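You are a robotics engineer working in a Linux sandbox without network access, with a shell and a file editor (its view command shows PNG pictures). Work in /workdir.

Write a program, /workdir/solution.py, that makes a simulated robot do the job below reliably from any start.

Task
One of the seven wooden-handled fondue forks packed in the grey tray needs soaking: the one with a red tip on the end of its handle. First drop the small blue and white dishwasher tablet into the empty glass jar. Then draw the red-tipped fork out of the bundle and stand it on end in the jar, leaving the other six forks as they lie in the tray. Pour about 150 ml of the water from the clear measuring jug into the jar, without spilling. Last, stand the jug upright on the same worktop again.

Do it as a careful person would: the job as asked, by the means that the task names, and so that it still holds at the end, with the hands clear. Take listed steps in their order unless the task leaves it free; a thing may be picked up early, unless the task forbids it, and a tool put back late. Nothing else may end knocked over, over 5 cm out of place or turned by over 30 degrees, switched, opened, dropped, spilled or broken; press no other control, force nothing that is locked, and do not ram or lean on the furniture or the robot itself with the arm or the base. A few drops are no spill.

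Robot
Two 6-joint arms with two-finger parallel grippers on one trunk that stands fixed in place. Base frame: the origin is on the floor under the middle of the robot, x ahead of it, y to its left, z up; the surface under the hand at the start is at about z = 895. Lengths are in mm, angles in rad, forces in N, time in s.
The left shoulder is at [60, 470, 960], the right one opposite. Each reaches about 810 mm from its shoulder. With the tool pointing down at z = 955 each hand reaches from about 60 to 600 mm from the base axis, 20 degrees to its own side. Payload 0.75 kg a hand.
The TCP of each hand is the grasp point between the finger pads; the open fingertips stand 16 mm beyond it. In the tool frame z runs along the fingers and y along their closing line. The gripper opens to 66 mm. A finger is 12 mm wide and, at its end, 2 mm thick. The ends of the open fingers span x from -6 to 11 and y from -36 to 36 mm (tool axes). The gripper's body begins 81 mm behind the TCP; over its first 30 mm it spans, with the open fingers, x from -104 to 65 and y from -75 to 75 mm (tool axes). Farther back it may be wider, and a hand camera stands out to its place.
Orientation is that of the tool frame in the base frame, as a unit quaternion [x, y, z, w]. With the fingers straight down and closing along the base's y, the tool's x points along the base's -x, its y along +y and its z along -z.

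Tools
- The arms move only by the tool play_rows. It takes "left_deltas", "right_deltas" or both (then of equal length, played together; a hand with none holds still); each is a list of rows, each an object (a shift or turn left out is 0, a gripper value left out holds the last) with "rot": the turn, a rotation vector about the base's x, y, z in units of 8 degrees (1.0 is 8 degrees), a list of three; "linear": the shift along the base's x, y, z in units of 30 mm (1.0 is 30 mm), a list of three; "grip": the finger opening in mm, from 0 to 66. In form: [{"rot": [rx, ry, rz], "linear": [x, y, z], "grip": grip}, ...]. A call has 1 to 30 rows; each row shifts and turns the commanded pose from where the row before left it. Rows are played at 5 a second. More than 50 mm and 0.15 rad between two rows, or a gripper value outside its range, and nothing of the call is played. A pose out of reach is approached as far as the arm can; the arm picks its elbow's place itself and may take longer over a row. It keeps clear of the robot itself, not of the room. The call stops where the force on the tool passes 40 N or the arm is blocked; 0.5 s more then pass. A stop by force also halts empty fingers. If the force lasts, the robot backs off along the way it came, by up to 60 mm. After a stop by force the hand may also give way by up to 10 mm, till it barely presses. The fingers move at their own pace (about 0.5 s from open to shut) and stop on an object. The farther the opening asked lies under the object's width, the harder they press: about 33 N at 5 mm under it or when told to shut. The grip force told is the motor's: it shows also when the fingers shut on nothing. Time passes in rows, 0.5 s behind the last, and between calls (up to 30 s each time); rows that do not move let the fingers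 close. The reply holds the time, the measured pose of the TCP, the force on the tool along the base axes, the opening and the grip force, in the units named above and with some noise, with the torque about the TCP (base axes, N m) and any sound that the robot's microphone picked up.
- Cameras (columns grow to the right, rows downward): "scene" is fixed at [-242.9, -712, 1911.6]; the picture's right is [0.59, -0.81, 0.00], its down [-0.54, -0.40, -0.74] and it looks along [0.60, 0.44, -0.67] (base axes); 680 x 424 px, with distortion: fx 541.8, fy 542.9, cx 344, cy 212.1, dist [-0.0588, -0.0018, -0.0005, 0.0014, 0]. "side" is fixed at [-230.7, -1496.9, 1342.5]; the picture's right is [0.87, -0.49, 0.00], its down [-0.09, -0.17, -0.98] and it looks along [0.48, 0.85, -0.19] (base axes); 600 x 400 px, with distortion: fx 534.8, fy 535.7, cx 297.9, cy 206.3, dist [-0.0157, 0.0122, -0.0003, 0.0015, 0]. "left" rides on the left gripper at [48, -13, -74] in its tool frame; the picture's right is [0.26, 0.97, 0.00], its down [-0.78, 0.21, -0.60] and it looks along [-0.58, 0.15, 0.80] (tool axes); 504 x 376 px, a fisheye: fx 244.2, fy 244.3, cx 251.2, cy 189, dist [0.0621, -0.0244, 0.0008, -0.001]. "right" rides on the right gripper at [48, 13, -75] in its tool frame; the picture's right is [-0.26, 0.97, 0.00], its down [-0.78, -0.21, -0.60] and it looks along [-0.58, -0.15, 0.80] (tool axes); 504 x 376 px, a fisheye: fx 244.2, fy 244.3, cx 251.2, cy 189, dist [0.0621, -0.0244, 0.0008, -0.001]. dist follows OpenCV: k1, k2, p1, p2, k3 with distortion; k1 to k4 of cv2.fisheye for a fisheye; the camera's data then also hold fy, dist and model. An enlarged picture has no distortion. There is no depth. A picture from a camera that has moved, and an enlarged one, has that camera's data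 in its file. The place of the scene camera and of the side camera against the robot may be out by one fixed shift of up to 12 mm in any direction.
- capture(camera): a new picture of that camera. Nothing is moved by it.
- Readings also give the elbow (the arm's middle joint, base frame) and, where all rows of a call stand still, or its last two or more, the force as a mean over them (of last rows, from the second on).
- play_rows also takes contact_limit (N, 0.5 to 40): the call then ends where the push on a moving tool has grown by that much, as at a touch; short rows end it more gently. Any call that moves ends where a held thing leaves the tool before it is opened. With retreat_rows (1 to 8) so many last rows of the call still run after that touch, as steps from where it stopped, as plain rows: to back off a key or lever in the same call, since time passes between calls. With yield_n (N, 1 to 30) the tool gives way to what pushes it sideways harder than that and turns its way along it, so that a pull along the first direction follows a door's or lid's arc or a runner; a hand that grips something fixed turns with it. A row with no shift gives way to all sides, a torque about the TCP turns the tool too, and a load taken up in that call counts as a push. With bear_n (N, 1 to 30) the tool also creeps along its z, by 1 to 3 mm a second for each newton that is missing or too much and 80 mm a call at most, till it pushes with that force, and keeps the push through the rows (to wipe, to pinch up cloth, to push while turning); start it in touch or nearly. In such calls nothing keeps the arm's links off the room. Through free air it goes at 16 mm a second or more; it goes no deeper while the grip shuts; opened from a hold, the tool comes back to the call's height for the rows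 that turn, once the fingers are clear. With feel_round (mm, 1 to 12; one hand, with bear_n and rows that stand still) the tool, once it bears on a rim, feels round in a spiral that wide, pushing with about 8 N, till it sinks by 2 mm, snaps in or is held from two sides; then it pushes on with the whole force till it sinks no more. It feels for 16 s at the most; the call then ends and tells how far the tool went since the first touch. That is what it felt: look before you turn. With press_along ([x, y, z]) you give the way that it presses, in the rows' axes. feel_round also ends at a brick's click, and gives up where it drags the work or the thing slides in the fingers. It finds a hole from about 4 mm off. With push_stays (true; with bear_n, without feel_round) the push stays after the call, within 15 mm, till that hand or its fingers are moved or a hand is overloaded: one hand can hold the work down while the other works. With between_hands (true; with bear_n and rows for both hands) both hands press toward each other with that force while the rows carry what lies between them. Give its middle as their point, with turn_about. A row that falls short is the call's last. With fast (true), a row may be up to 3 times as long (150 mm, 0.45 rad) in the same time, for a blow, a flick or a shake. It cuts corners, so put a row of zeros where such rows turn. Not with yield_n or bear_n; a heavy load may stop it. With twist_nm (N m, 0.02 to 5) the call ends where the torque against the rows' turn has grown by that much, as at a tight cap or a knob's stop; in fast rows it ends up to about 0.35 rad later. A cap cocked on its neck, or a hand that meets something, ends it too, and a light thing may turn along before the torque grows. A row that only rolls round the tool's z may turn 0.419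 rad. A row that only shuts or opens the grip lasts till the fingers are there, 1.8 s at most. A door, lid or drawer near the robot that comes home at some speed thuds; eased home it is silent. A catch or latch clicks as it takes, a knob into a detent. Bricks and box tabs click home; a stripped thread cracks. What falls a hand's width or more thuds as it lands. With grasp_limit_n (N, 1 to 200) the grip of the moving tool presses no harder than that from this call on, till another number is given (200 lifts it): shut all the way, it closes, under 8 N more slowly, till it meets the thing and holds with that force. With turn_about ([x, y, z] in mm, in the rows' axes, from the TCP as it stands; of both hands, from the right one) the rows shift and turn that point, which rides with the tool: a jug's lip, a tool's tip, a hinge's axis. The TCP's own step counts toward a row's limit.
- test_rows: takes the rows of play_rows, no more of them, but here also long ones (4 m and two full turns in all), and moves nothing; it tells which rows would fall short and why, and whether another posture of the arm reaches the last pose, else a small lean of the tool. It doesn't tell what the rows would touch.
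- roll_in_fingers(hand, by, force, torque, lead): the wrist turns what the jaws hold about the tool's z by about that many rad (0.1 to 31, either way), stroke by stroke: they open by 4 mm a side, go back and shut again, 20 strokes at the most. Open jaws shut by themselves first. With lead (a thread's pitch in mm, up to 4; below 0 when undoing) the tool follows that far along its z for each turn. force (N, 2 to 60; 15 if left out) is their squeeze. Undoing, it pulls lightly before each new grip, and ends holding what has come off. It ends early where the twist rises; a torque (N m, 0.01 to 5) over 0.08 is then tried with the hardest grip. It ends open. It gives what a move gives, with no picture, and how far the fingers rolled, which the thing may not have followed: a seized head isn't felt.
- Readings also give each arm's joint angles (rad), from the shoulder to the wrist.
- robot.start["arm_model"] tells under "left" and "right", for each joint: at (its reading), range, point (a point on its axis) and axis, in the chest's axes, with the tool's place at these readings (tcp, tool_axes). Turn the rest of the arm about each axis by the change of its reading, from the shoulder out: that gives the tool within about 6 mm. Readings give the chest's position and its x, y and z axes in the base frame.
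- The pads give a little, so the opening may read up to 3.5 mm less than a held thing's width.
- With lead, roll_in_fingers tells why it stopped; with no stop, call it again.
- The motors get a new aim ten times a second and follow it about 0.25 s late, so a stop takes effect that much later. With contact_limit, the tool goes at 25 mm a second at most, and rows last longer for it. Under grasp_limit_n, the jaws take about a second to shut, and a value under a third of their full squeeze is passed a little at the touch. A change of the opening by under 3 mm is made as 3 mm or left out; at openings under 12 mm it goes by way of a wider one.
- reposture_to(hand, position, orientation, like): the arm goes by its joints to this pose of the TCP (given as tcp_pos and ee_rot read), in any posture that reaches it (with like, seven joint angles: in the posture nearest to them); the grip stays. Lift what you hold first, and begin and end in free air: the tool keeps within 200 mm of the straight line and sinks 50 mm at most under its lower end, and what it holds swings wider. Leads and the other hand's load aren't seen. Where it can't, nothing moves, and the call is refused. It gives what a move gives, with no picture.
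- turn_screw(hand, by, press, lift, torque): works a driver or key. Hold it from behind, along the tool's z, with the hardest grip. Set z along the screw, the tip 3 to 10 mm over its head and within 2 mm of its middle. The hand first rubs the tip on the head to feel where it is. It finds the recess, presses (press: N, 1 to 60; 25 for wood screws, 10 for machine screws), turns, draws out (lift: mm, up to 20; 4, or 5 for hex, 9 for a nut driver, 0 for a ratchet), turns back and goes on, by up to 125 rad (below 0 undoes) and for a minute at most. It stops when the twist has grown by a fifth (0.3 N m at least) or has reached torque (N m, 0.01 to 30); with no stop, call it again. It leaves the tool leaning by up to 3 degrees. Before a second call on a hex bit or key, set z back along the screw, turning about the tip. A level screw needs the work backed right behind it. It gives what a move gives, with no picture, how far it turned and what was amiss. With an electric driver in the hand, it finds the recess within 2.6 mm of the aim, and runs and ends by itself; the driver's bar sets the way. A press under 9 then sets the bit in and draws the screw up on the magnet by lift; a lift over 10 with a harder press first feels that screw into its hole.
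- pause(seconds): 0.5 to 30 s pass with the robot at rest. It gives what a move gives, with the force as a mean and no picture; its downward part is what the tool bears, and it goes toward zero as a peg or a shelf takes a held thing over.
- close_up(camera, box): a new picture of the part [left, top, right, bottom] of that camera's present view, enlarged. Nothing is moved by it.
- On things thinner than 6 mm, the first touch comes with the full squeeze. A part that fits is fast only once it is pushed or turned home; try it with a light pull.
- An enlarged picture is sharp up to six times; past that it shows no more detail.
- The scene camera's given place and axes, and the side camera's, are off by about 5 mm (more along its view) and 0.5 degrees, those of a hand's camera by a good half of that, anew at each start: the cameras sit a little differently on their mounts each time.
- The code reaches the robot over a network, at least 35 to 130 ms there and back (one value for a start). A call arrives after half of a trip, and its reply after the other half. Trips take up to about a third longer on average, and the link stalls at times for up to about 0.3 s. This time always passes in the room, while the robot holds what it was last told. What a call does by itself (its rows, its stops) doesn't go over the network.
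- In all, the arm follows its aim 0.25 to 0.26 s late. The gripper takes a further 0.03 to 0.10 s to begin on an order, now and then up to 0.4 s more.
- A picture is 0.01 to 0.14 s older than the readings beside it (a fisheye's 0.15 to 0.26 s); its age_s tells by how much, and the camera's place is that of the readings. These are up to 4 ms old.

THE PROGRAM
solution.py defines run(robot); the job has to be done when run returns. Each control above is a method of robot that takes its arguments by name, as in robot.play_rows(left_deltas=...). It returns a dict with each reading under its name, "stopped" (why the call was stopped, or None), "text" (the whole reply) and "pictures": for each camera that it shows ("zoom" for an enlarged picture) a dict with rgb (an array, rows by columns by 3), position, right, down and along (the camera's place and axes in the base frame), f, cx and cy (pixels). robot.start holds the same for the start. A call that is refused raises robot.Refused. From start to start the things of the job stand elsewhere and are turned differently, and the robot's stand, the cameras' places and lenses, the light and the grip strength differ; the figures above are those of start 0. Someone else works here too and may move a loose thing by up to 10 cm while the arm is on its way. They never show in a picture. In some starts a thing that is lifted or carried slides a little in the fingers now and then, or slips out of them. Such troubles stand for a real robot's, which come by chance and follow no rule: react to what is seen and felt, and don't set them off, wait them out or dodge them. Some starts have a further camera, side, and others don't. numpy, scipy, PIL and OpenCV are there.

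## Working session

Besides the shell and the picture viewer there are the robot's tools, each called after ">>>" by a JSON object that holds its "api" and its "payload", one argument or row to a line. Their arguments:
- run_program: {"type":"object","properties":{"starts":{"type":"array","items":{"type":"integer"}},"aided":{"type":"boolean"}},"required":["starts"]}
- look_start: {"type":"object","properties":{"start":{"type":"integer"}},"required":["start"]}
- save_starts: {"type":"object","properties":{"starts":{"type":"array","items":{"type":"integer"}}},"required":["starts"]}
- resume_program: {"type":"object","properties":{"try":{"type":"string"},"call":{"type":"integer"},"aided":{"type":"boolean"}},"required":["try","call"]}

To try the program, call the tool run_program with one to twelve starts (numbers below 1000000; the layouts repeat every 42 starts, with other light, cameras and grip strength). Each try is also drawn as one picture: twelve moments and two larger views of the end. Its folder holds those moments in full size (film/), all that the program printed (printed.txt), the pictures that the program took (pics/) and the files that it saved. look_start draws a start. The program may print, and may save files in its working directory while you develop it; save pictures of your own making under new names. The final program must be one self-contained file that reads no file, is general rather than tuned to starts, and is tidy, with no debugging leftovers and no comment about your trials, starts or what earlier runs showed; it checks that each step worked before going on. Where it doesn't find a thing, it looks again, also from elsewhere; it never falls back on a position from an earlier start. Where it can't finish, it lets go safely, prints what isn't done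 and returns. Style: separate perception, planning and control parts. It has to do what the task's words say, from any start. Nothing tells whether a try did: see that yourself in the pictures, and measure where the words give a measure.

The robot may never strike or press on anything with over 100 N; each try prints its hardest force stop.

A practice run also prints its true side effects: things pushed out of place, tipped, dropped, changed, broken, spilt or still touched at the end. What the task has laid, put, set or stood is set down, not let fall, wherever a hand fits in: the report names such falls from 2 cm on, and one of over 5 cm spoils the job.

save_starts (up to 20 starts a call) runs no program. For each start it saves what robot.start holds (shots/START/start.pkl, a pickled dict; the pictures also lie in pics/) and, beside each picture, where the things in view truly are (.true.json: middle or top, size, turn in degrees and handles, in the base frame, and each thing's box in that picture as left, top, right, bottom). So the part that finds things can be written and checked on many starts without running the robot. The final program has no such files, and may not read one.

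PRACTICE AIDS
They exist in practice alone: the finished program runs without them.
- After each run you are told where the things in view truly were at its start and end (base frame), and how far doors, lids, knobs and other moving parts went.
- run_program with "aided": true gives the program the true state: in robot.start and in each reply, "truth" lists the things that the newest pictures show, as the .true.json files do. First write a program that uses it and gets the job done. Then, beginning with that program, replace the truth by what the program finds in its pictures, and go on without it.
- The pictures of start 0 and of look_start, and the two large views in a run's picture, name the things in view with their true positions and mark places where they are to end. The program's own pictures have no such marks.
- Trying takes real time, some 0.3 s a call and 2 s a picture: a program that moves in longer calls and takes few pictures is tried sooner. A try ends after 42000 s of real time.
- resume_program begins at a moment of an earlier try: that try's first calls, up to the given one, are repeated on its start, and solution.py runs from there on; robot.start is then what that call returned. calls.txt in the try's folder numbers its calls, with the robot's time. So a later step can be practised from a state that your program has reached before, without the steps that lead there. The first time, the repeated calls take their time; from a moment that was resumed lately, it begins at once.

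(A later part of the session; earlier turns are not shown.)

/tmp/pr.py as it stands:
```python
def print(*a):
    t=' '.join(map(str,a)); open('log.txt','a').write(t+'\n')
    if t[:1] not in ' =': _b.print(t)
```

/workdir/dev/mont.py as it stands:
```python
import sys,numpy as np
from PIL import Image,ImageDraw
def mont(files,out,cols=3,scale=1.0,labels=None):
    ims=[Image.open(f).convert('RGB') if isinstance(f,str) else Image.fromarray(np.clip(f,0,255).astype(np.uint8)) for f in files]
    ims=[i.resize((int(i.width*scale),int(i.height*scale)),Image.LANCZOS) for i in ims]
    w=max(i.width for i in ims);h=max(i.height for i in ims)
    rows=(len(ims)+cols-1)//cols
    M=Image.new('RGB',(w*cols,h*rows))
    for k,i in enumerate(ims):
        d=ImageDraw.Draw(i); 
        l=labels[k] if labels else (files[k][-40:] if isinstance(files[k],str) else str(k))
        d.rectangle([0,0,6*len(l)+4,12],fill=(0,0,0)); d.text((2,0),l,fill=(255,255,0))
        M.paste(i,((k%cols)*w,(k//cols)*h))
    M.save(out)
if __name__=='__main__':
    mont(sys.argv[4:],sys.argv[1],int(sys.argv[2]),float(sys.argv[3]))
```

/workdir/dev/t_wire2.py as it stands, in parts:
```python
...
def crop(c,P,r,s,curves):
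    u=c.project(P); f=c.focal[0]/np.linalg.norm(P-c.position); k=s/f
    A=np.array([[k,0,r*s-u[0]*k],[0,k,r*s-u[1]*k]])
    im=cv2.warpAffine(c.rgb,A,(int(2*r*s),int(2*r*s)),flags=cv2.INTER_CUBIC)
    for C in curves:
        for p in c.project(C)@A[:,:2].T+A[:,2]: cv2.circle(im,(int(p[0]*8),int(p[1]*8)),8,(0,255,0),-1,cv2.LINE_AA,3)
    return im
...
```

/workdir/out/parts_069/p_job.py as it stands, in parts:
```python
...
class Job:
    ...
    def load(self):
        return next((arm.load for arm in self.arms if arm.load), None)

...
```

View /workdir/runs/069_start1361/film.png

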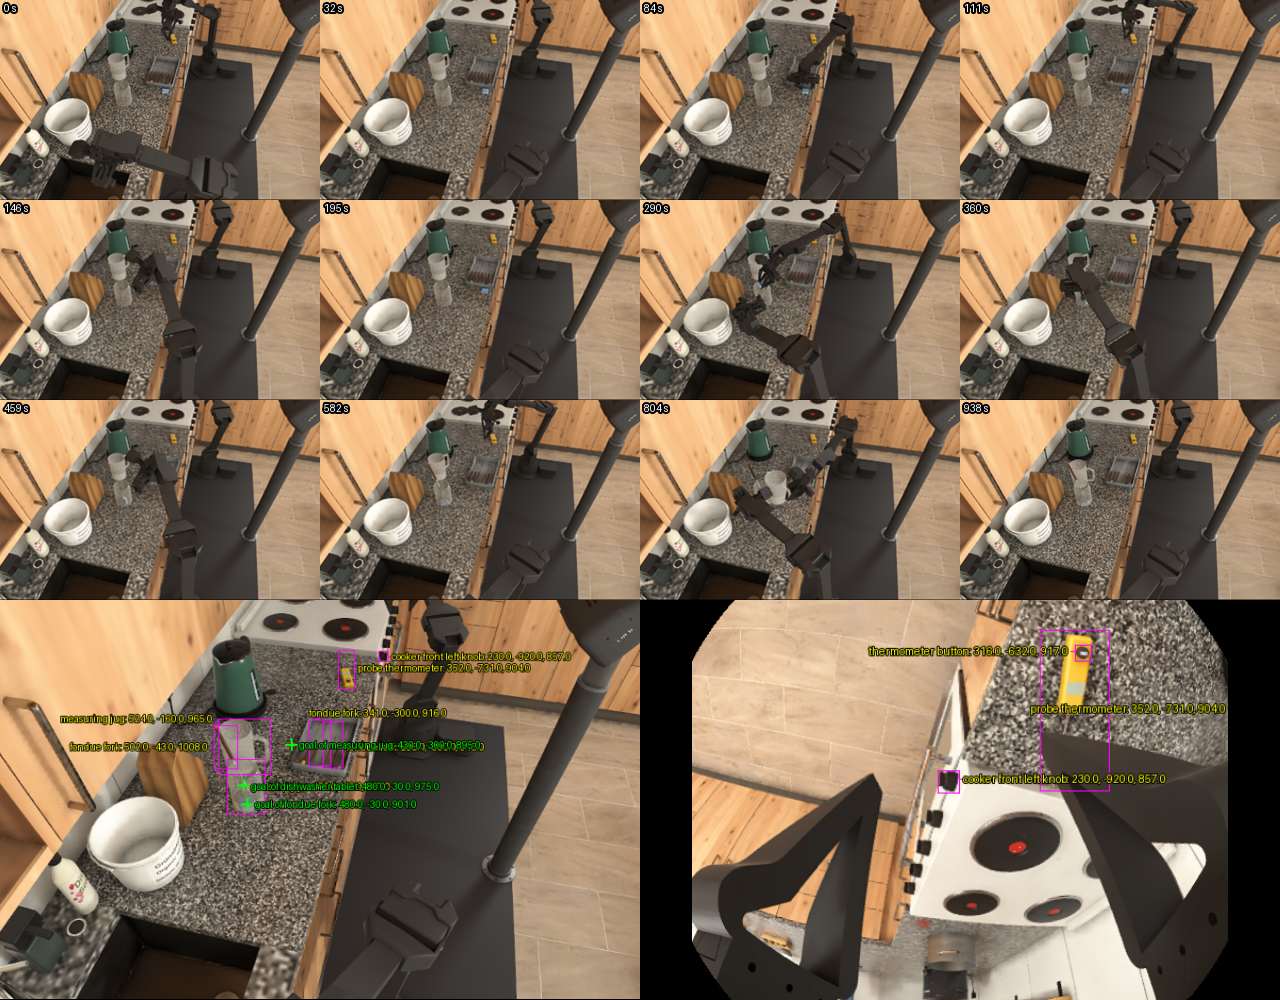

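```bash
cd /workdir; cat > dev/jars.py <<'E'
"""Montage of the last close-up of the jar in each try: dev/jars.py OUT RUN start:x,y ..."""
import glob,sys,json,os
sys.path.insert(0,'dev')
from mont import mont
from PIL import Image
import numpy as np
out=sys.argv[1]; ims=[];labs=[]
for a in sys.argv[2:]:
    s,xy=a.split(':'); r=sorted(glob.glob(f'runs/*_start{s}'))[-1]; c=np.array([*map(float,xy.split(',')),920.])
    best=None
    for f in sorted(glob.glob(r+'/pics/*_zoom.json')):
        j=json.load(open(f))
        p=np.array(j['position']); d=c-p; n=np.linalg.norm(d)
        z=d@np.array(j['along'])
        if z<=0 or n>600: continue
        u=j['cx']+j['f']*(d@np.array(j['right']))/z; v=j['cy']+j['f']*(d@np.array(j['down']))/z
        w,h=Image.open(f[:-5]+'.png').size
        span=88*j['f']/z/max(w,h)
        if abs(u-w/2)<0.45*w and abs(v-h/2)<0.45*h and span>0.5: best=(f,n)
    f,n=best
    im=Image.open(f[:-5]+'.png').convert('RGB'); k=400/max(im.size)
    ims.append(np.array(im.resize((int(im.width*k),int(im.height*k)),Image.LANCZOS))); labs.append(f'{s} {os.path.basename(f)[:3]} d={n:.0f}')
print(labs)
mont(ims,out,3,1.0,labs)
E
cat > dev/ends.py <<'E'
"""Montage of the end views: dev/ends.py OUT RUN"""
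import glob,sys
sys.path.insert(0,'dev')
from mont import mont
from PIL import Image
import numpy as np
runs=sorted(glob.glob(f'runs/{sys.argv[2]}_*'))
mont([np.array(Image.open(r+'/film.png').convert('RGB').crop((0,600,640,1000))) for r in runs],sys.argv[1],2,1.0,[r[5:] for r in runs])
E
python3 dev/jars.py out/jars_069.png 1358:485,11 1359:534,83 1360:373,139 1361:480,-30 1362:509,155 1363:390,229; python3 dev/ends.py out/ends_069.png 069
```

```text
['1358 375 d=326', '1359 431 d=334', '1360 431 d=337', '1361 523 d=327', '1362 382 d=414', '1363 412 d=353']
```

View /workdir/out/jars_069.png

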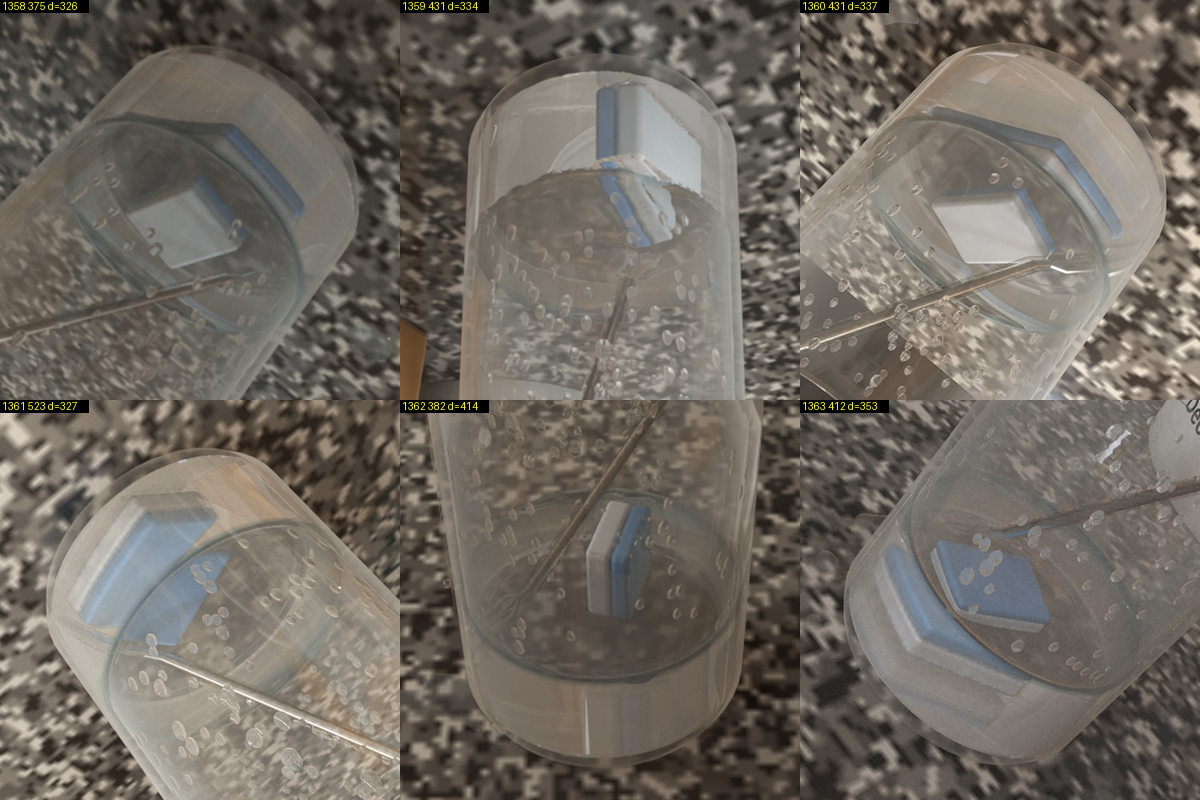

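View /workdir/out/ends_069.png

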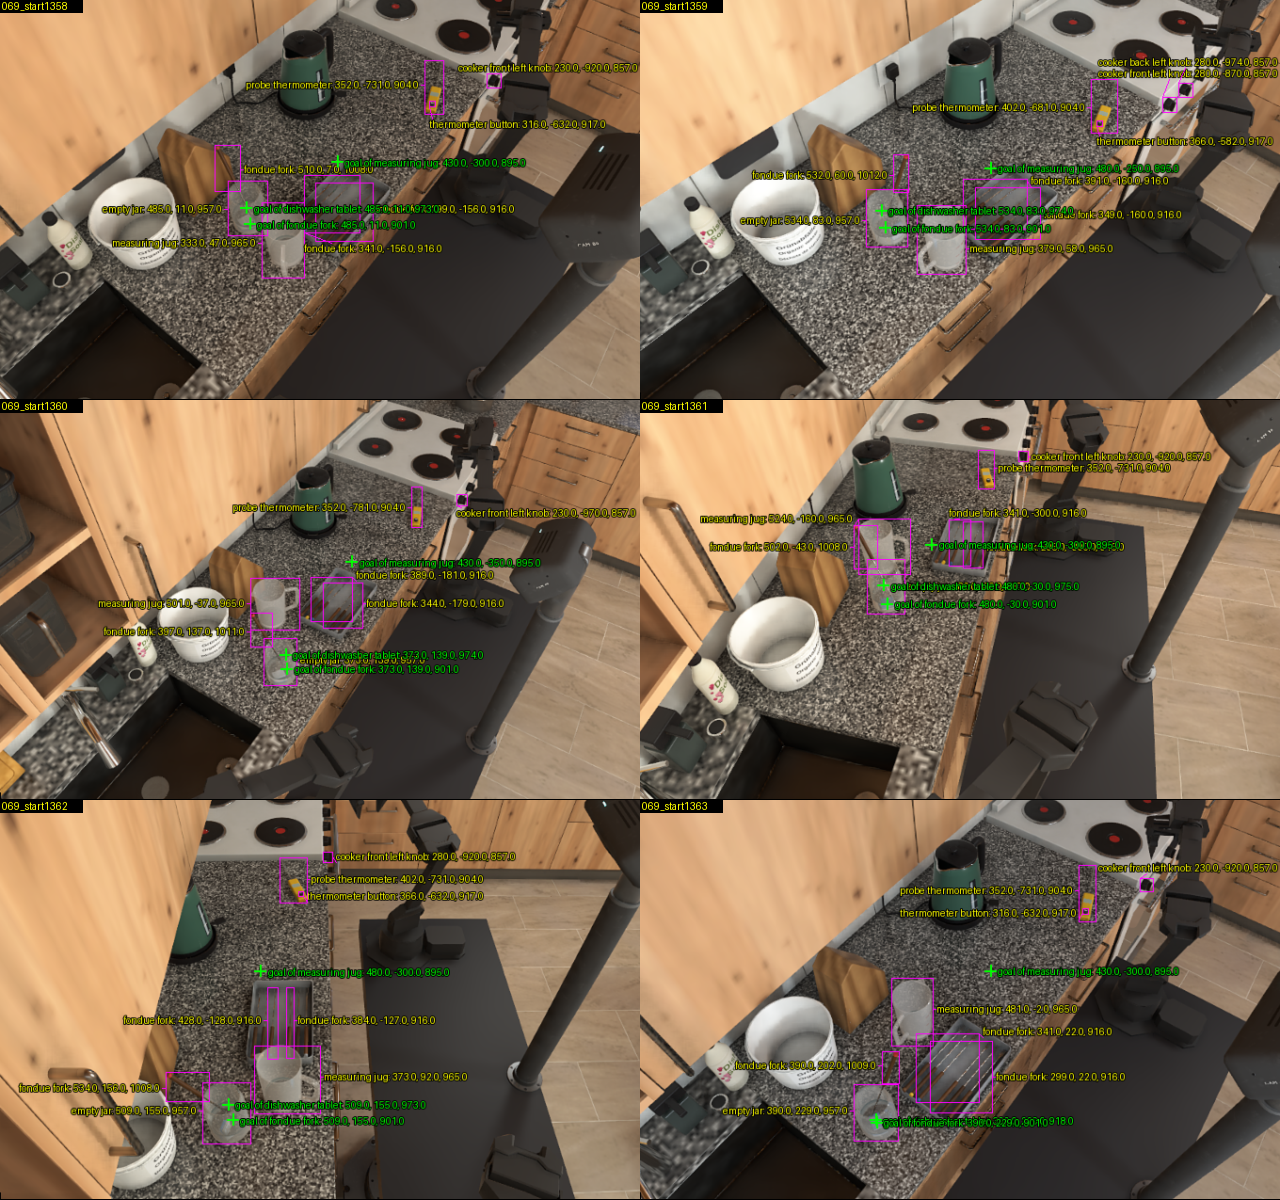

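>>> {"api": "run_program", "payload": {
  "starts": [1364,1365,1366,1367,1368,1369]
}}

```text
start 1364: the program ran to its end; ended at 698 s after 396 calls; force stops 0; side effects: none; picture: runs/070_start1364/film.png
truly, at the start (base frame, mm): dishwasher tablet middle [305.0, -38.0, 902.0], turned 104.0 degrees; empty jar middle [468.0, -109.0, 957.0], turned -122.0 degrees; fondue fork middle [320.0, -312.0, 916.0], turned -90.0 degrees; empty jar top [468.0, -109.0, 901.0], turned -122.0 degrees; measuring jug middle [542.0, -280.0, 965.0], turned -166.0 degrees; right worktop top [430.0, -350.0, 895.0], turned -90.0 degrees; fondue fork middle [299.0, -312.0, 916.0], turned -90.0 degrees; fondue fork middle [341.0, -312.0, 916.0], turned -90.0 degrees; fondue fork middle [278.0, -312.0, 916.0], turned -90.0 degrees; fondue fork middle [257.0, -312.0, 916.0], turned -90.0 degrees; fondue fork middle [362.0, -312.0, 916.0], turned -90.0 degrees; fondue fork middle [383.0, -312.0, 916.0], turned -90.0 degrees; fork tray middle [320.0, -315.0, 910.0], turned 0.0 degrees; tap spout middle [605.0, 590.0, 1033.0], turned to 0.0 degrees (shut -25.0, open 55.0); kettle lid middle [650.0, -486.0, 1110.0], turned to -0.0 degrees (shut 0.0, open 82.0); kitchen tap lever middle [714.0, 551.0, 1085.0], turned to -0.0 degrees (shut 0.0, open 32.0)
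truly, at the end (base frame, mm): dishwasher tablet middle [464.0, -98.0, 914.0], turned 53.0 degrees; empty jar middle [468.0, -109.0, 957.0], turned -122.0 degrees; fondue fork middle [490.0, -99.0, 1011.0], turned -149.0 degrees; empty jar top [468.0, -109.0, 901.0], turned -122.0 degrees; measuring jug middle [499.0, -290.0, 965.0], turned 12.0 degrees; right worktop top [430.0, -350.0, 895.0], turned -90.0 degrees; fondue fork middle [299.0, -312.0, 916.0], turned -90.0 degrees; fondue fork middle [341.0, -312.0, 916.0], turned -90.0 degrees; thermometer button middle [316.0, -682.0, 917.0], slid to -0.0 (shut 0.0, open 5.0); probe thermometer middle [352.0, -781.0, 904.0], turned -160.0 degrees; cooker front left knob middle [230.0, -970.0, 857.0], turned to 180.0 degrees (shut 180.0, open 0.0)
truly, parts that move: tap spout turns from -25 (shut) to 55 (open) degrees: 0 at the start, 0 to 0 on the way, 0 at the end; kettle lid turns from 0 (shut) to 82 (open) degrees: -0 at the start, -0 to -0 on the way, -0 at the end; kitchen tap lever turns from 0 (shut) to 32 (open) degrees: -0 at the start, -0 to -0 on the way, -0 at the end; thermometer button slides from 0 (shut) to 5 (open) mm: -0 at the start, -0 to -0 on the way, -0 at the end; cooker front left knob turns from 180 (shut) to 0 (open) degrees: 180 at the start, 180 to 180 on the way, 180 at the end; kettle switch turns from 0 (shut) to 14 (open) degrees: 0 at the start, 0 to 0 on the way, 0 at the end; top cutlery drawer slides from 0 (shut) to 410 (open) mm: 0 at the start, 0 to 0 on the way, 0 at the end; soap pump slides from 0 (shut) to 12 (open) mm: -0 at the start, -0 to -0 on the way, -0 at the end
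Done: the tablet and the fork are in the jar, with about 140 ml of water.

start 1365: the program ran to its end; ended at 686 s after 398 calls; force stops 0; side effects: none; picture: runs/070_start1365/film.png
truly, at the start (base frame, mm): dishwasher tablet middle [252.0, -182.0, 902.0], turned -97.0 degrees; empty jar middle [340.0, -58.0, 957.0], turned -134.0 degrees; fondue fork middle [320.0, -361.0, 916.0], turned -90.0 degrees; empty jar top [340.0, -58.0, 901.0], turned -134.0 degrees; measuring jug middle [603.0, -239.0, 965.0], turned 172.0 degrees; right worktop top [430.0, -350.0, 895.0], turned -90.0 degrees; fondue fork middle [299.0, -361.0, 916.0], turned -90.0 degrees; fondue fork middle [341.0, -361.0, 916.0], turned -90.0 degrees; fondue fork middle [257.0, -361.0, 916.0], turned -90.0 degrees; fondue fork middle [278.0, -361.0, 916.0], turned -90.0 degrees; fondue fork middle [362.0, -361.0, 916.0], turned -90.0 degrees; fork tray middle [320.0, -364.0, 910.0], turned 0.0 degrees; fondue fork middle [383.0, -361.0, 916.0], turned -90.0 degrees; tap spout middle [605.0, 590.0, 1033.0], turned to 0.0 degrees (shut -25.0, open 55.0); kitchen tap lever middle [714.0, 551.0, 1085.0], turned to -0.0 degrees (shut 0.0, open 32.0); smoked jug middle [586.0, 582.0, 1472.0], turned -90.0 degrees
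truly, at the end (base frame, mm): dishwasher tablet middle [342.0, -62.0, 908.0], turned 153.0 degrees; empty jar middle [340.0, -58.0, 957.0], turned -134.0 degrees; fondue fork middle [364.0, -64.0, 1008.0], turned 167.0 degrees; empty jar top [340.0, -58.0, 901.0], turned -134.0 degrees; measuring jug middle [558.0, -237.0, 965.0], turned -10.0 degrees; right worktop top [430.0, -350.0, 895.0], turned -90.0 degrees; fondue fork middle [299.0, -361.0, 916.0], turned -90.0 degrees; fondue fork middle [343.0, -361.0, 916.0], turned -90.0 degrees; thermometer button middle [316.0, -682.0, 917.0], slid to -0.0 (shut 0.0, open 5.0); probe thermometer middle [352.0, -781.0, 904.0], turned -160.0 degrees; cooker front left knob middle [230.0, -970.0, 857.0], turned to 180.0 degrees (shut 180.0, open 0.0)
truly, parts that move: tap spout turns from -25 (shut) to 55 (open) degrees: 0 at the start, 0 to 0 on the way, 0 at the end; kitchen tap lever turns from 0 (shut) to 32 (open) degrees: -0 at the start, -0 to -0 on the way, -0 at the end; thermometer button slides from 0 (shut) to 5 (open) mm: -0 at the start, -0 to -0 on the way, -0 at the end; cooker front left knob turns from 180 (shut) to 0 (open) degrees: 180 at the start, 180 to 180 on the way, 180 at the end; kettle lid turns from 0 (shut) to 82 (open) degrees: -0 at the start, -0 to -0 on the way, -0 at the end; kettle switch turns from 0 (shut) to 14 (open) degrees: 0 at the start, 0 to 0 on the way, 0 at the end; top cutlery drawer slides from 0 (shut) to 410 (open) mm: 0 at the start, 0 to 0 on the way, 0 at the end; soap pump slides from 0 (shut) to 12 (open) mm: -0 at the start, -0 to -0 on the way, -0 at the end
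Done: the tablet and the fork are in the jar, with about 143 ml of water.

start 1366: the program ran to its end; ended at 694 s after 407 calls; force stops 0; side effects: none; picture: runs/070_start1366/film.png
truly, at the start (base frame, mm): dishwasher tablet middle [361.0, 48.0, 902.0], turned -144.0 degrees; empty jar middle [464.0, 48.0, 957.0], turned -101.0 degrees; fondue fork middle [320.0, -141.0, 916.0], turned -90.0 degrees; empty jar top [464.0, 48.0, 901.0], turned -101.0 degrees; measuring jug middle [505.0, -97.0, 965.0], turned -21.0 degrees; right worktop top [430.0, -400.0, 895.0], turned -90.0 degrees; fondue fork middle [299.0, -141.0, 916.0], turned -90.0 degrees; fondue fork middle [341.0, -141.0, 916.0], turned -90.0 degrees; tap spout middle [605.0, 540.0, 1033.0], turned to 0.0 degrees (shut -25.0, open 55.0); thermometer button middle [316.0, -732.0, 917.0], slid to -0.0 (shut 0.0, open 5.0); kettle switch middle [553.0, -588.0, 933.0], turned to 0.0 degrees (shut 0.0, open 14.0); kettle lid middle [651.0, -535.0, 1110.0], turned to -0.0 degrees (shut 0.0, open 82.0); probe thermometer middle [352.0, -831.0, 904.0], turned -160.0 degrees; kettle middle [650.0, -563.0, 1009.0], turned -90.0 degrees; fork tray middle [320.0, -144.0, 910.0], turned 0.0 degrees; kitchen tap lever middle [714.0, 502.0, 1085.0], turned to -0.0 degrees (shut 0.0, open 32.0)
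truly, at the end (base frame, mm): empty jar middle [464.0, 50.0, 957.0], turned -104.0 degrees; fondue fork middle [446.0, 67.0, 1008.0], turned -44.0 degrees; empty jar top [464.0, 50.0, 901.0], turned -104.0 degrees; measuring jug middle [514.0, -154.0, 965.0], turned 139.0 degrees; right worktop top [430.0, -400.0, 895.0], turned -90.0 degrees; fondue fork middle [299.0, -141.0, 916.0], turned -90.0 degrees; fondue fork middle [342.0, -140.0, 916.0], turned -90.0 degrees; thermometer button middle [316.0, -732.0, 917.0], slid to -0.0 (shut 0.0, open 5.0); probe thermometer middle [352.0, -831.0, 904.0], turned -160.0 degrees
truly, parts that move: tap spout turns from -25 (shut) to 55 (open) degrees: 0 at the start, 0 to 0 on the way, 0 at the end; thermometer button slides from 0 (shut) to 5 (open) mm: -0 at the start, -0 to -0 on the way, -0 at the end; kettle switch turns from 0 (shut) to 14 (open) degrees: 0 at the start, 0 to 0 on the way, 0 at the end; kettle lid turns from 0 (shut) to 82 (open) degrees: -0 at the start, -0 to -0 on the way, -0 at the end; kitchen tap lever turns from 0 (shut) to 32 (open) degrees: -0 at the start, -0 to -0 on the way, -0 at the end; cooker front left knob turns from 180 (shut) to 0 (open) degrees: 180 at the start, 180 to 180 on the way, 180 at the end; top cutlery drawer slides from 0 (shut) to 410 (open) mm: 0 at the start, 0 to 0 on the way, 0 at the end; soap pump slides from 0 (shut) to 12 (open) mm: -0 at the start, -0 to -0 on the way, -0 at the end
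Done: the tablet and the fork are in the jar, with about 143 ml of water.

start 1367: the program ran to its end; ended at 691 s after 409 calls; force stops 0; side effects: none; picture: runs/070_start1367/film.png
truly, at the start (base frame, mm): dishwasher tablet middle [244.0, -69.0, 902.0], turned -170.0 degrees; empty jar middle [293.0, 44.0, 957.0], turned 137.0 degrees; fondue fork middle [320.0, -238.0, 916.0], turned -90.0 degrees; empty jar top [293.0, 44.0, 901.0], turned 137.0 degrees; measuring jug middle [602.0, -262.0, 965.0], turned -14.0 degrees; right worktop top [430.0, -300.0, 895.0], turned -90.0 degrees; fondue fork middle [299.0, -238.0, 916.0], turned -90.0 degrees; fondue fork middle [341.0, -238.0, 916.0], turned -90.0 degrees; fondue fork middle [278.0, -238.0, 916.0], turned -90.0 degrees; fondue fork middle [257.0, -238.0, 916.0], turned -90.0 degrees; fondue fork middle [362.0, -238.0, 916.0], turned -90.0 degrees; fondue fork middle [383.0, -238.0, 916.0], turned -90.0 degrees; fork tray middle [320.0, -241.0, 910.0], turned 0.0 degrees; tap spout middle [605.0, 640.0, 1033.0], turned to 0.0 degrees (shut -25.0, open 55.0); kitchen tap lever middle [714.0, 601.0, 1085.0], turned to -0.0 degrees (shut 0.0, open 32.0); kettle lid middle [650.0, -436.0, 1110.0], turned to -0.0 degrees (shut 0.0, open 82.0)
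truly, at the end (base frame, mm): dishwasher tablet middle [291.0, 44.0, 908.0], turned -82.0 degrees; empty jar middle [293.0, 44.0, 957.0], turned 137.0 degrees; fondue fork middle [283.0, 65.0, 1010.0], turned -60.0 degrees; empty jar top [293.0, 44.0, 901.0], turned 137.0 degrees; measuring jug middle [576.0, -249.0, 965.0], turned 27.0 degrees; right worktop top [430.0, -300.0, 895.0], turned -90.0 degrees; fondue fork middle [299.0, -238.0, 916.0], turned -90.0 degrees; fondue fork middle [342.0, -238.0, 916.0], turned -90.0 degrees; thermometer button middle [316.0, -632.0, 917.0], slid to -0.0 (shut 0.0, open 5.0); probe thermometer middle [352.0, -731.0, 904.0], turned -160.0 degrees; cooker front left knob middle [230.0, -920.0, 857.0], turned to 180.0 degrees (shut 180.0, open 0.0)
truly, parts that move: tap spout turns from -25 (shut) to 55 (open) degrees: 0 at the start, 0 to 0 on the way, 0 at the end; kitchen tap lever turns from 0 (shut) to 32 (open) degrees: -0 at the start, -0 to -0 on the way, -0 at the end; kettle lid turns from 0 (shut) to 82 (open) degrees: -0 at the start, -0 to -0 on the way, -0 at the end; thermometer button slides from 0 (shut) to 5 (open) mm: -0 at the start, -0 to -0 on the way, -0 at the end; cooker front left knob turns from 180 (shut) to 0 (open) degrees: 180 at the start, 180 to 180 on the way, 180 at the end; kettle switch turns from 0 (shut) to 14 (open) degrees: 0 at the start, 0 to 0 on the way, 0 at the end; top cutlery drawer slides from 0 (shut) to 410 (open) mm: 0 at the start, 0 to 0 on the way, 0 at the end; compost bucket handle turns from 0 (shut) to 170 (open) degrees: -0 at the start, -0 to -0 on the way, -0 at the end
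Done: the tablet and the fork are in the jar, with about 144 ml of water.

start 1368: the program ran to its end; ended at 558 s after 315 calls; force stops 0; side effects: none; picture: runs/070_start1368/film.png
truly, at the start (base frame, mm): dishwasher tablet middle [349.0, 249.0, 902.0], turned -55.0 degrees; empty jar middle [440.0, 282.0, 957.0], turned -90.0 degrees; fondue fork middle [370.0, 75.0, 916.0], turned -90.0 degrees; empty jar top [440.0, 282.0, 901.0], turned -90.0 degrees; measuring jug middle [529.0, 37.0, 965.0], turned -79.0 degrees; right worktop top [480.0, -250.0, 895.0], turned -90.0 degrees; fondue fork middle [349.0, 75.0, 916.0], turned -90.0 degrees; fondue fork middle [391.0, 75.0, 916.0], turned -90.0 degrees; thermometer button middle [366.0, -582.0, 917.0], slid to -0.0 (shut 0.0, open 5.0); probe thermometer middle [402.0, -681.0, 904.0], turned -160.0 degrees; fondue fork middle [307.0, 75.0, 916.0], turned -90.0 degrees; fondue fork middle [328.0, 75.0, 916.0], turned -90.0 degrees; fondue fork middle [412.0, 75.0, 916.0], turned -90.0 degrees; fondue fork middle [433.0, 75.0, 916.0], turned -90.0 degrees; kettle switch middle [603.0, -438.0, 933.0], turned to 0.0 degrees (shut 0.0, open 14.0); fork tray middle [370.0, 72.0, 910.0], turned 0.0 degrees
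truly, at the end (base frame, mm): dishwasher tablet middle [427.0, 290.0, 908.0], turned 153.0 degrees; empty jar middle [440.0, 282.0, 957.0], turned -90.0 degrees; fondue fork middle [419.0, 269.0, 1008.0], turned 31.0 degrees; empty jar top [440.0, 282.0, 901.0], turned -90.0 degrees; measuring jug middle [529.0, 32.0, 965.0], turned -78.0 degrees; right worktop top [480.0, -250.0, 895.0], turned -90.0 degrees; fondue fork middle [347.0, 75.0, 916.0], turned -90.0 degrees; fondue fork middle [390.0, 76.0, 916.0], turned -90.0 degrees; thermometer button middle [366.0, -582.0, 917.0], slid to -0.0 (shut 0.0, open 5.0); probe thermometer middle [402.0, -681.0, 904.0], turned -160.0 degrees; cooker front left knob middle [280.0, -870.0, 857.0], turned to 180.0 degrees (shut 180.0, open 0.0); cooker back left knob middle [280.0, -974.0, 857.0], turned to 180.0 degrees (shut 180.0, open 0.0)
truly, parts that move: thermometer button slides from 0 (shut) to 5 (open) mm: -0 at the start, -0 to -0 on the way, -0 at the end; kettle switch turns from 0 (shut) to 14 (open) degrees: 0 at the start, 0 to 0 on the way, 0 at the end; cooker front left knob turns from 180 (shut) to 0 (open) degrees: 180 at the start, 180 to 180 on the way, 180 at the end; cooker back left knob turns from 180 (shut) to 0 (open) degrees: 180 at the start, 180 to 180 on the way, 180 at the end; kettle lid turns from 0 (shut) to 82 (open) degrees: -0 at the start, -0 to -0 on the way, -0 at the end; top utensil drawer slides from 0 (shut) to 410 (open) mm: 0 at the start, 0 to 0 on the way, 0 at the end; top cutlery drawer slides from 0 (shut) to 410 (open) mm: 0 at the start, 0 to 0 on the way, 0 at the end; tap spout turns from -25 (shut) to 55 (open) degrees: 0 at the start, 0 to 0 on the way, 0 at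 the end
Done: the tablet and the fork are in the jar, with about 144 ml of water.

start 1369: the program ran to its end; ended at 696 s after 409 calls; force stops 0; side effects: none; picture: runs/070_start1369/film.png
truly, at the start (base frame, mm): dishwasher tablet middle [286.0, -132.0, 902.0], turned -67.0 degrees; empty jar middle [518.0, -173.0, 957.0], turned -117.0 degrees; fondue fork middle [320.0, -346.0, 916.0], turned -90.0 degrees; empty jar top [518.0, -173.0, 901.0], turned -117.0 degrees; measuring jug middle [468.0, -376.0, 965.0], turned 95.0 degrees; right worktop top [430.0, -350.0, 895.0], turned -90.0 degrees; fondue fork middle [299.0, -346.0, 916.0], turned -90.0 degrees; fondue fork middle [341.0, -346.0, 916.0], turned -90.0 degrees; fondue fork middle [257.0, -346.0, 916.0], turned -90.0 degrees; fondue fork middle [278.0, -346.0, 916.0], turned -90.0 degrees; fondue fork middle [362.0, -346.0, 916.0], turned -90.0 degrees; fondue fork middle [383.0, -346.0, 916.0], turned -90.0 degrees; fork tray middle [320.0, -349.0, 910.0], turned 0.0 degrees; tap spout middle [605.0, 590.0, 1033.0], turned to 0.0 degrees (shut -25.0, open 55.0); kitchen tap lever middle [714.0, 552.0, 1085.0], turned to -0.0 degrees (shut 0.0, open 32.0); kettle lid middle [651.0, -485.0, 1110.0], turned to -0.0 degrees (shut 0.0, open 82.0)
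truly, at the end (base frame, mm): dishwasher tablet middle [538.0, -180.0, 919.0], turned 100.0 degrees; empty jar middle [518.0, -174.0, 957.0], turned -116.0 degrees; fondue fork middle [518.0, -197.0, 1011.0], turned 91.0 degrees; empty jar top [518.0, -174.0, 901.0], turned -116.0 degrees; measuring jug middle [447.0, -370.0, 965.0], turned 36.0 degrees; right worktop top [430.0, -350.0, 895.0], turned -90.0 degrees; fondue fork middle [299.0, -346.0, 916.0], turned -90.0 degrees; fondue fork middle [342.0, -346.0, 916.0], turned -90.0 degrees; thermometer button middle [316.0, -682.0, 917.0], slid to -0.0 (shut 0.0, open 5.0); probe thermometer middle [352.0, -781.0, 904.0], turned -160.0 degrees; cooker front left knob middle [230.0, -970.0, 857.0], turned to 180.0 degrees (shut 180.0, open 0.0)
truly, parts that move: tap spout turns from -25 (shut) to 55 (open) degrees: 0 at the start, 0 to 0 on the way, 0 at the end; kitchen tap lever turns from 0 (shut) to 32 (open) degrees: -0 at the start, -0 to -0 on the way, -0 at the end; kettle lid turns from 0 (shut) to 82 (open) degrees: -0 at the start, -0 to -0 on the way, -0 at the end; thermometer button slides from 0 (shut) to 5 (open) mm: -0 at the start, -0 to -0 on the way, -0 at the end; cooker front left knob turns from 180 (shut) to 0 (open) degrees: 180 at the start, 180 to 180 on the way, 180 at the end; kettle switch turns from 0 (shut) to 14 (open) degrees: 0 at the start, 0 to 0 on the way, 0 at the end; top cutlery drawer slides from 0 (shut) to 410 (open) mm: 0 at the start, 0 to 0 on the way, 0 at the end; soap pump slides from 0 (shut) to 12 (open) mm: -0 at the start, -0 to -0 on the way, -0 at the end
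Done: the tablet and the fork are in the jar, with about 148 ml of water.
```

```bash
cd /workdir; md5sum solution.py out/solution_069.py; python3 dev/jars.py out/jars_070.png 1364:468,-109 1365:340,-58 1366:464,50 1367:293,44 1368:440,282 1369:518,-174; python3 dev/ends.py out/ends_070.png 070
```

```text
4be036464571b4af90b1acff1ebdfdca  solution.py
4be036464571b4af90b1acff1ebdfdca  out/solution_069.py
['1364 373 d=332', '1365 375 d=333', '1366 389 d=331', '1367 389 d=333', '1368 293 d=340', '1369 393 d=322']
```

View /workdir/out/jars_070.png

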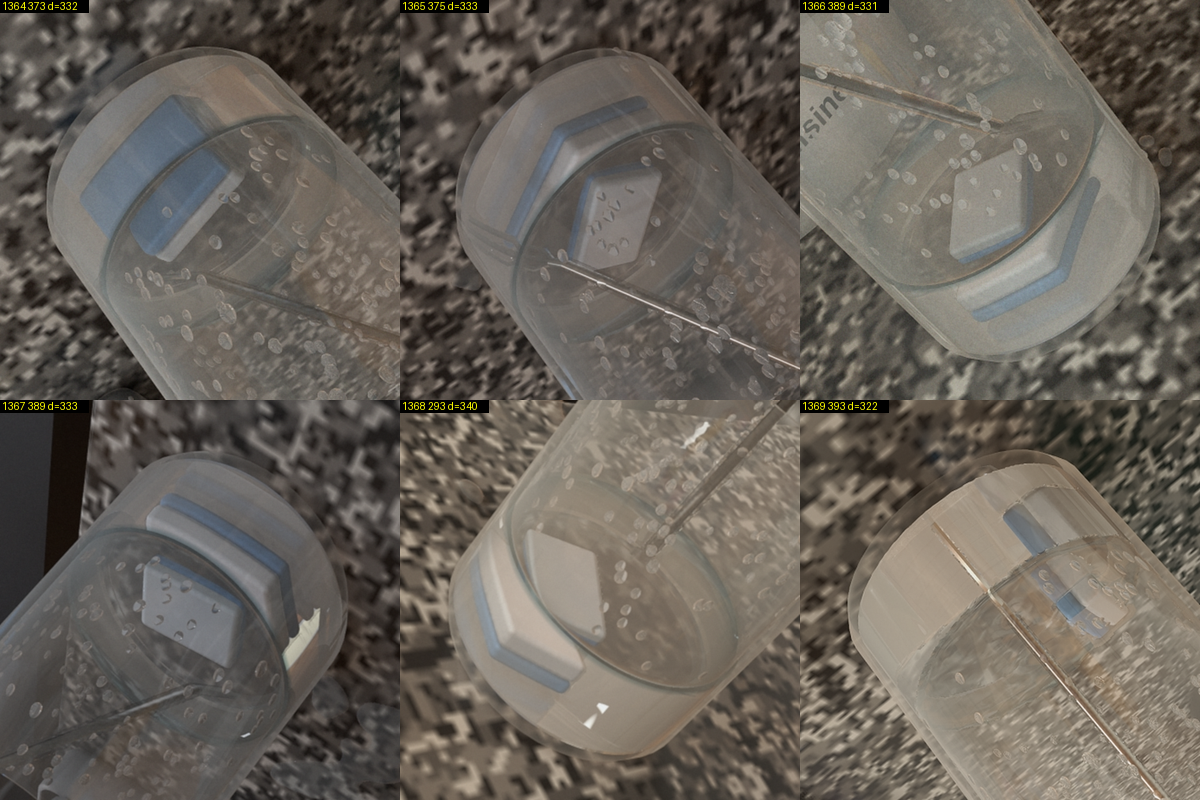

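View /workdir/out/ends_070.png

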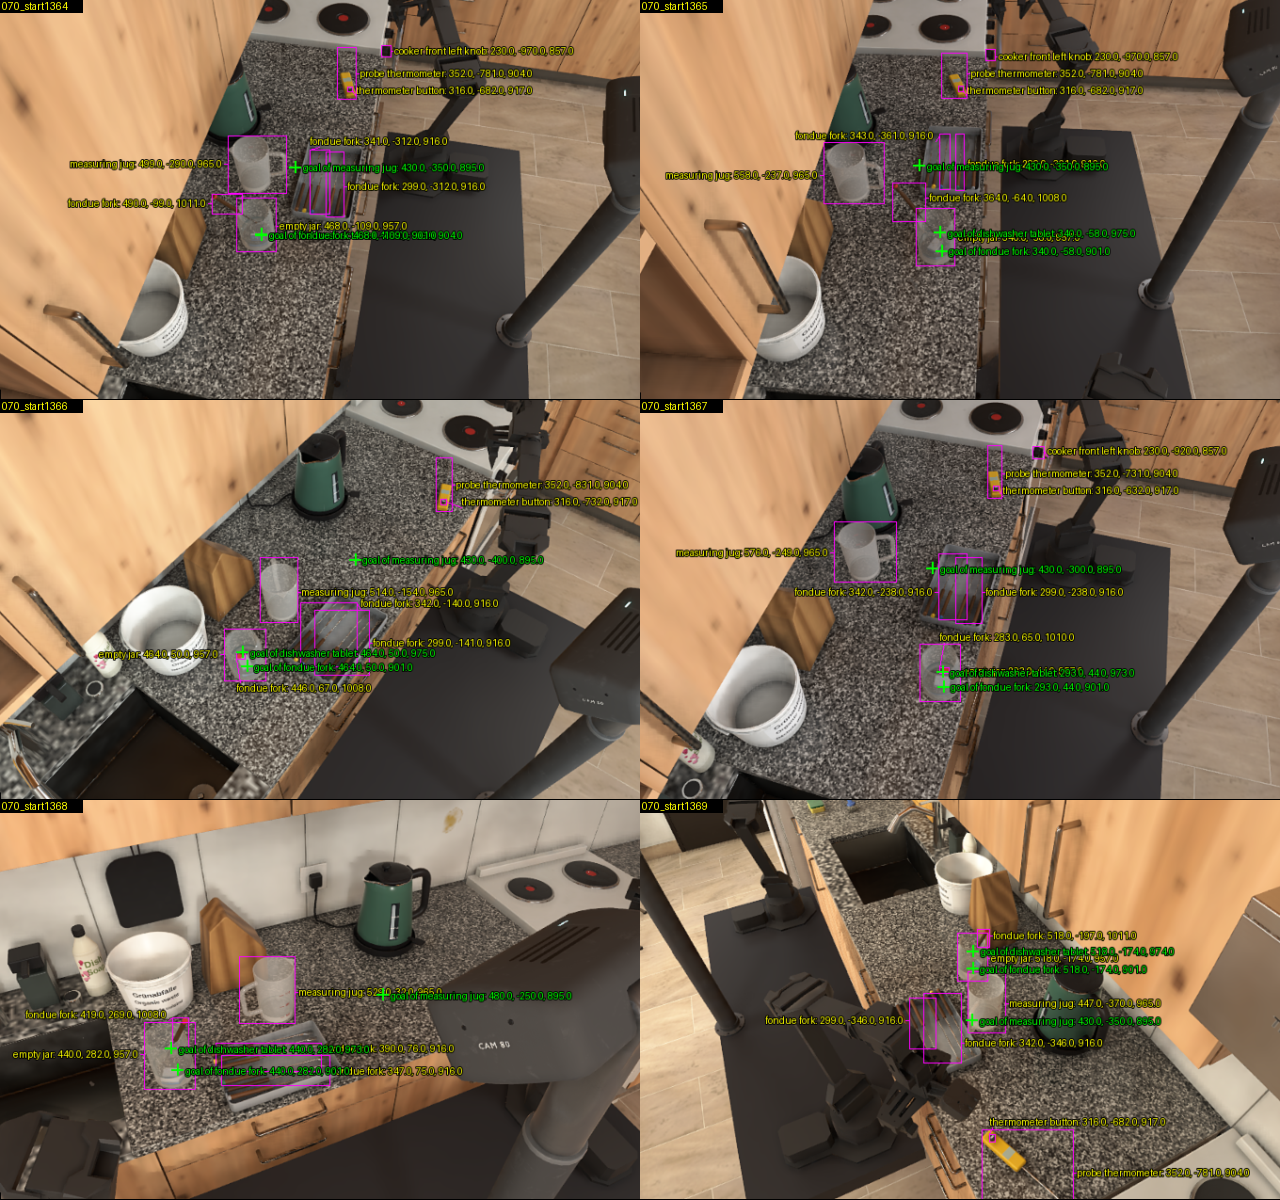

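```bash
cd /workdir; md5sum solution.py; grep -nE "open\(|imread|imwrite|np\.(load|save)|pickle|truth|DBG|TODO|\btrial|\bruns?/|layout|__file__|\bos\." solution.py; echo "--- imports"; grep -nE "^(import|from) " solution.py; echo "--- sections"; grep -nE -A1 "^# =====" solution.py | grep -vE "=====|^--|^[0-9]+-$"; python3 dev/lint.py solution.py | head -2; sed -n 1,22p solution.py
```

```text
4be036464571b4af90b1acff1ebdfdca  solution.py
--- imports
8:import copy
9:from collections import Counter, defaultdict, namedtuple
10:from itertools import product
12:import cv2
13:import numpy as np
14:from scipy import ndimage, optimize
15:from scipy.sparse import csgraph
16:from scipy.spatial.transform import Rotation
--- sections
19-# Geometry: poses are 4 x 4 matrices, lengths mm, angles rad
278-# Perception: fitting the outline of a known shape to pictures
361-# Perception: the worktop's speckle as a ruler for every camera
573-# Perception: the things of the job. A vessel's frame is at the middle of its foot, z upward,
1019-# Perception: the water. Levels are heights over a vessel's foot, volumes are in ml.
1082-# Planning: the free space, and ways through it
1271-# Planning: which hand takes each thing, how, and how it brings it to the jar
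1673-# Planning: from where the free hand watches the other one at the jar
1730-# Control: one arm
1913-# Control: taking pictures
2038-# Control: the job, step by step
unused attrs set()
lines >120: 0 >130: 0 max 120
"""Soak the red-tipped fondue fork: the tablet into the jar, then the fork, then 150 ml of water from the jug.

Perception calibrates every camera on the worktop's speckle and fits the outlines of the known things.
Planning chooses hands, grasps and ways clear of what was seen. Control carries the steps out, with the
free hand watching the working one, and after each step looks at everything and goes on from what it sees.
"""

import copy
from collections import Counter, defaultdict, namedtuple
from itertools import product

import cv2
import numpy as np
from scipy import ndimage, optimize
from scipy.sparse import csgraph
from scipy.spatial.transform import Rotation

# ======================================================================================
# Geometry: poses are 4 x 4 matrices, lengths mm, angles rad
# ======================================================================================

X, Y, Z = np.eye(3)
```

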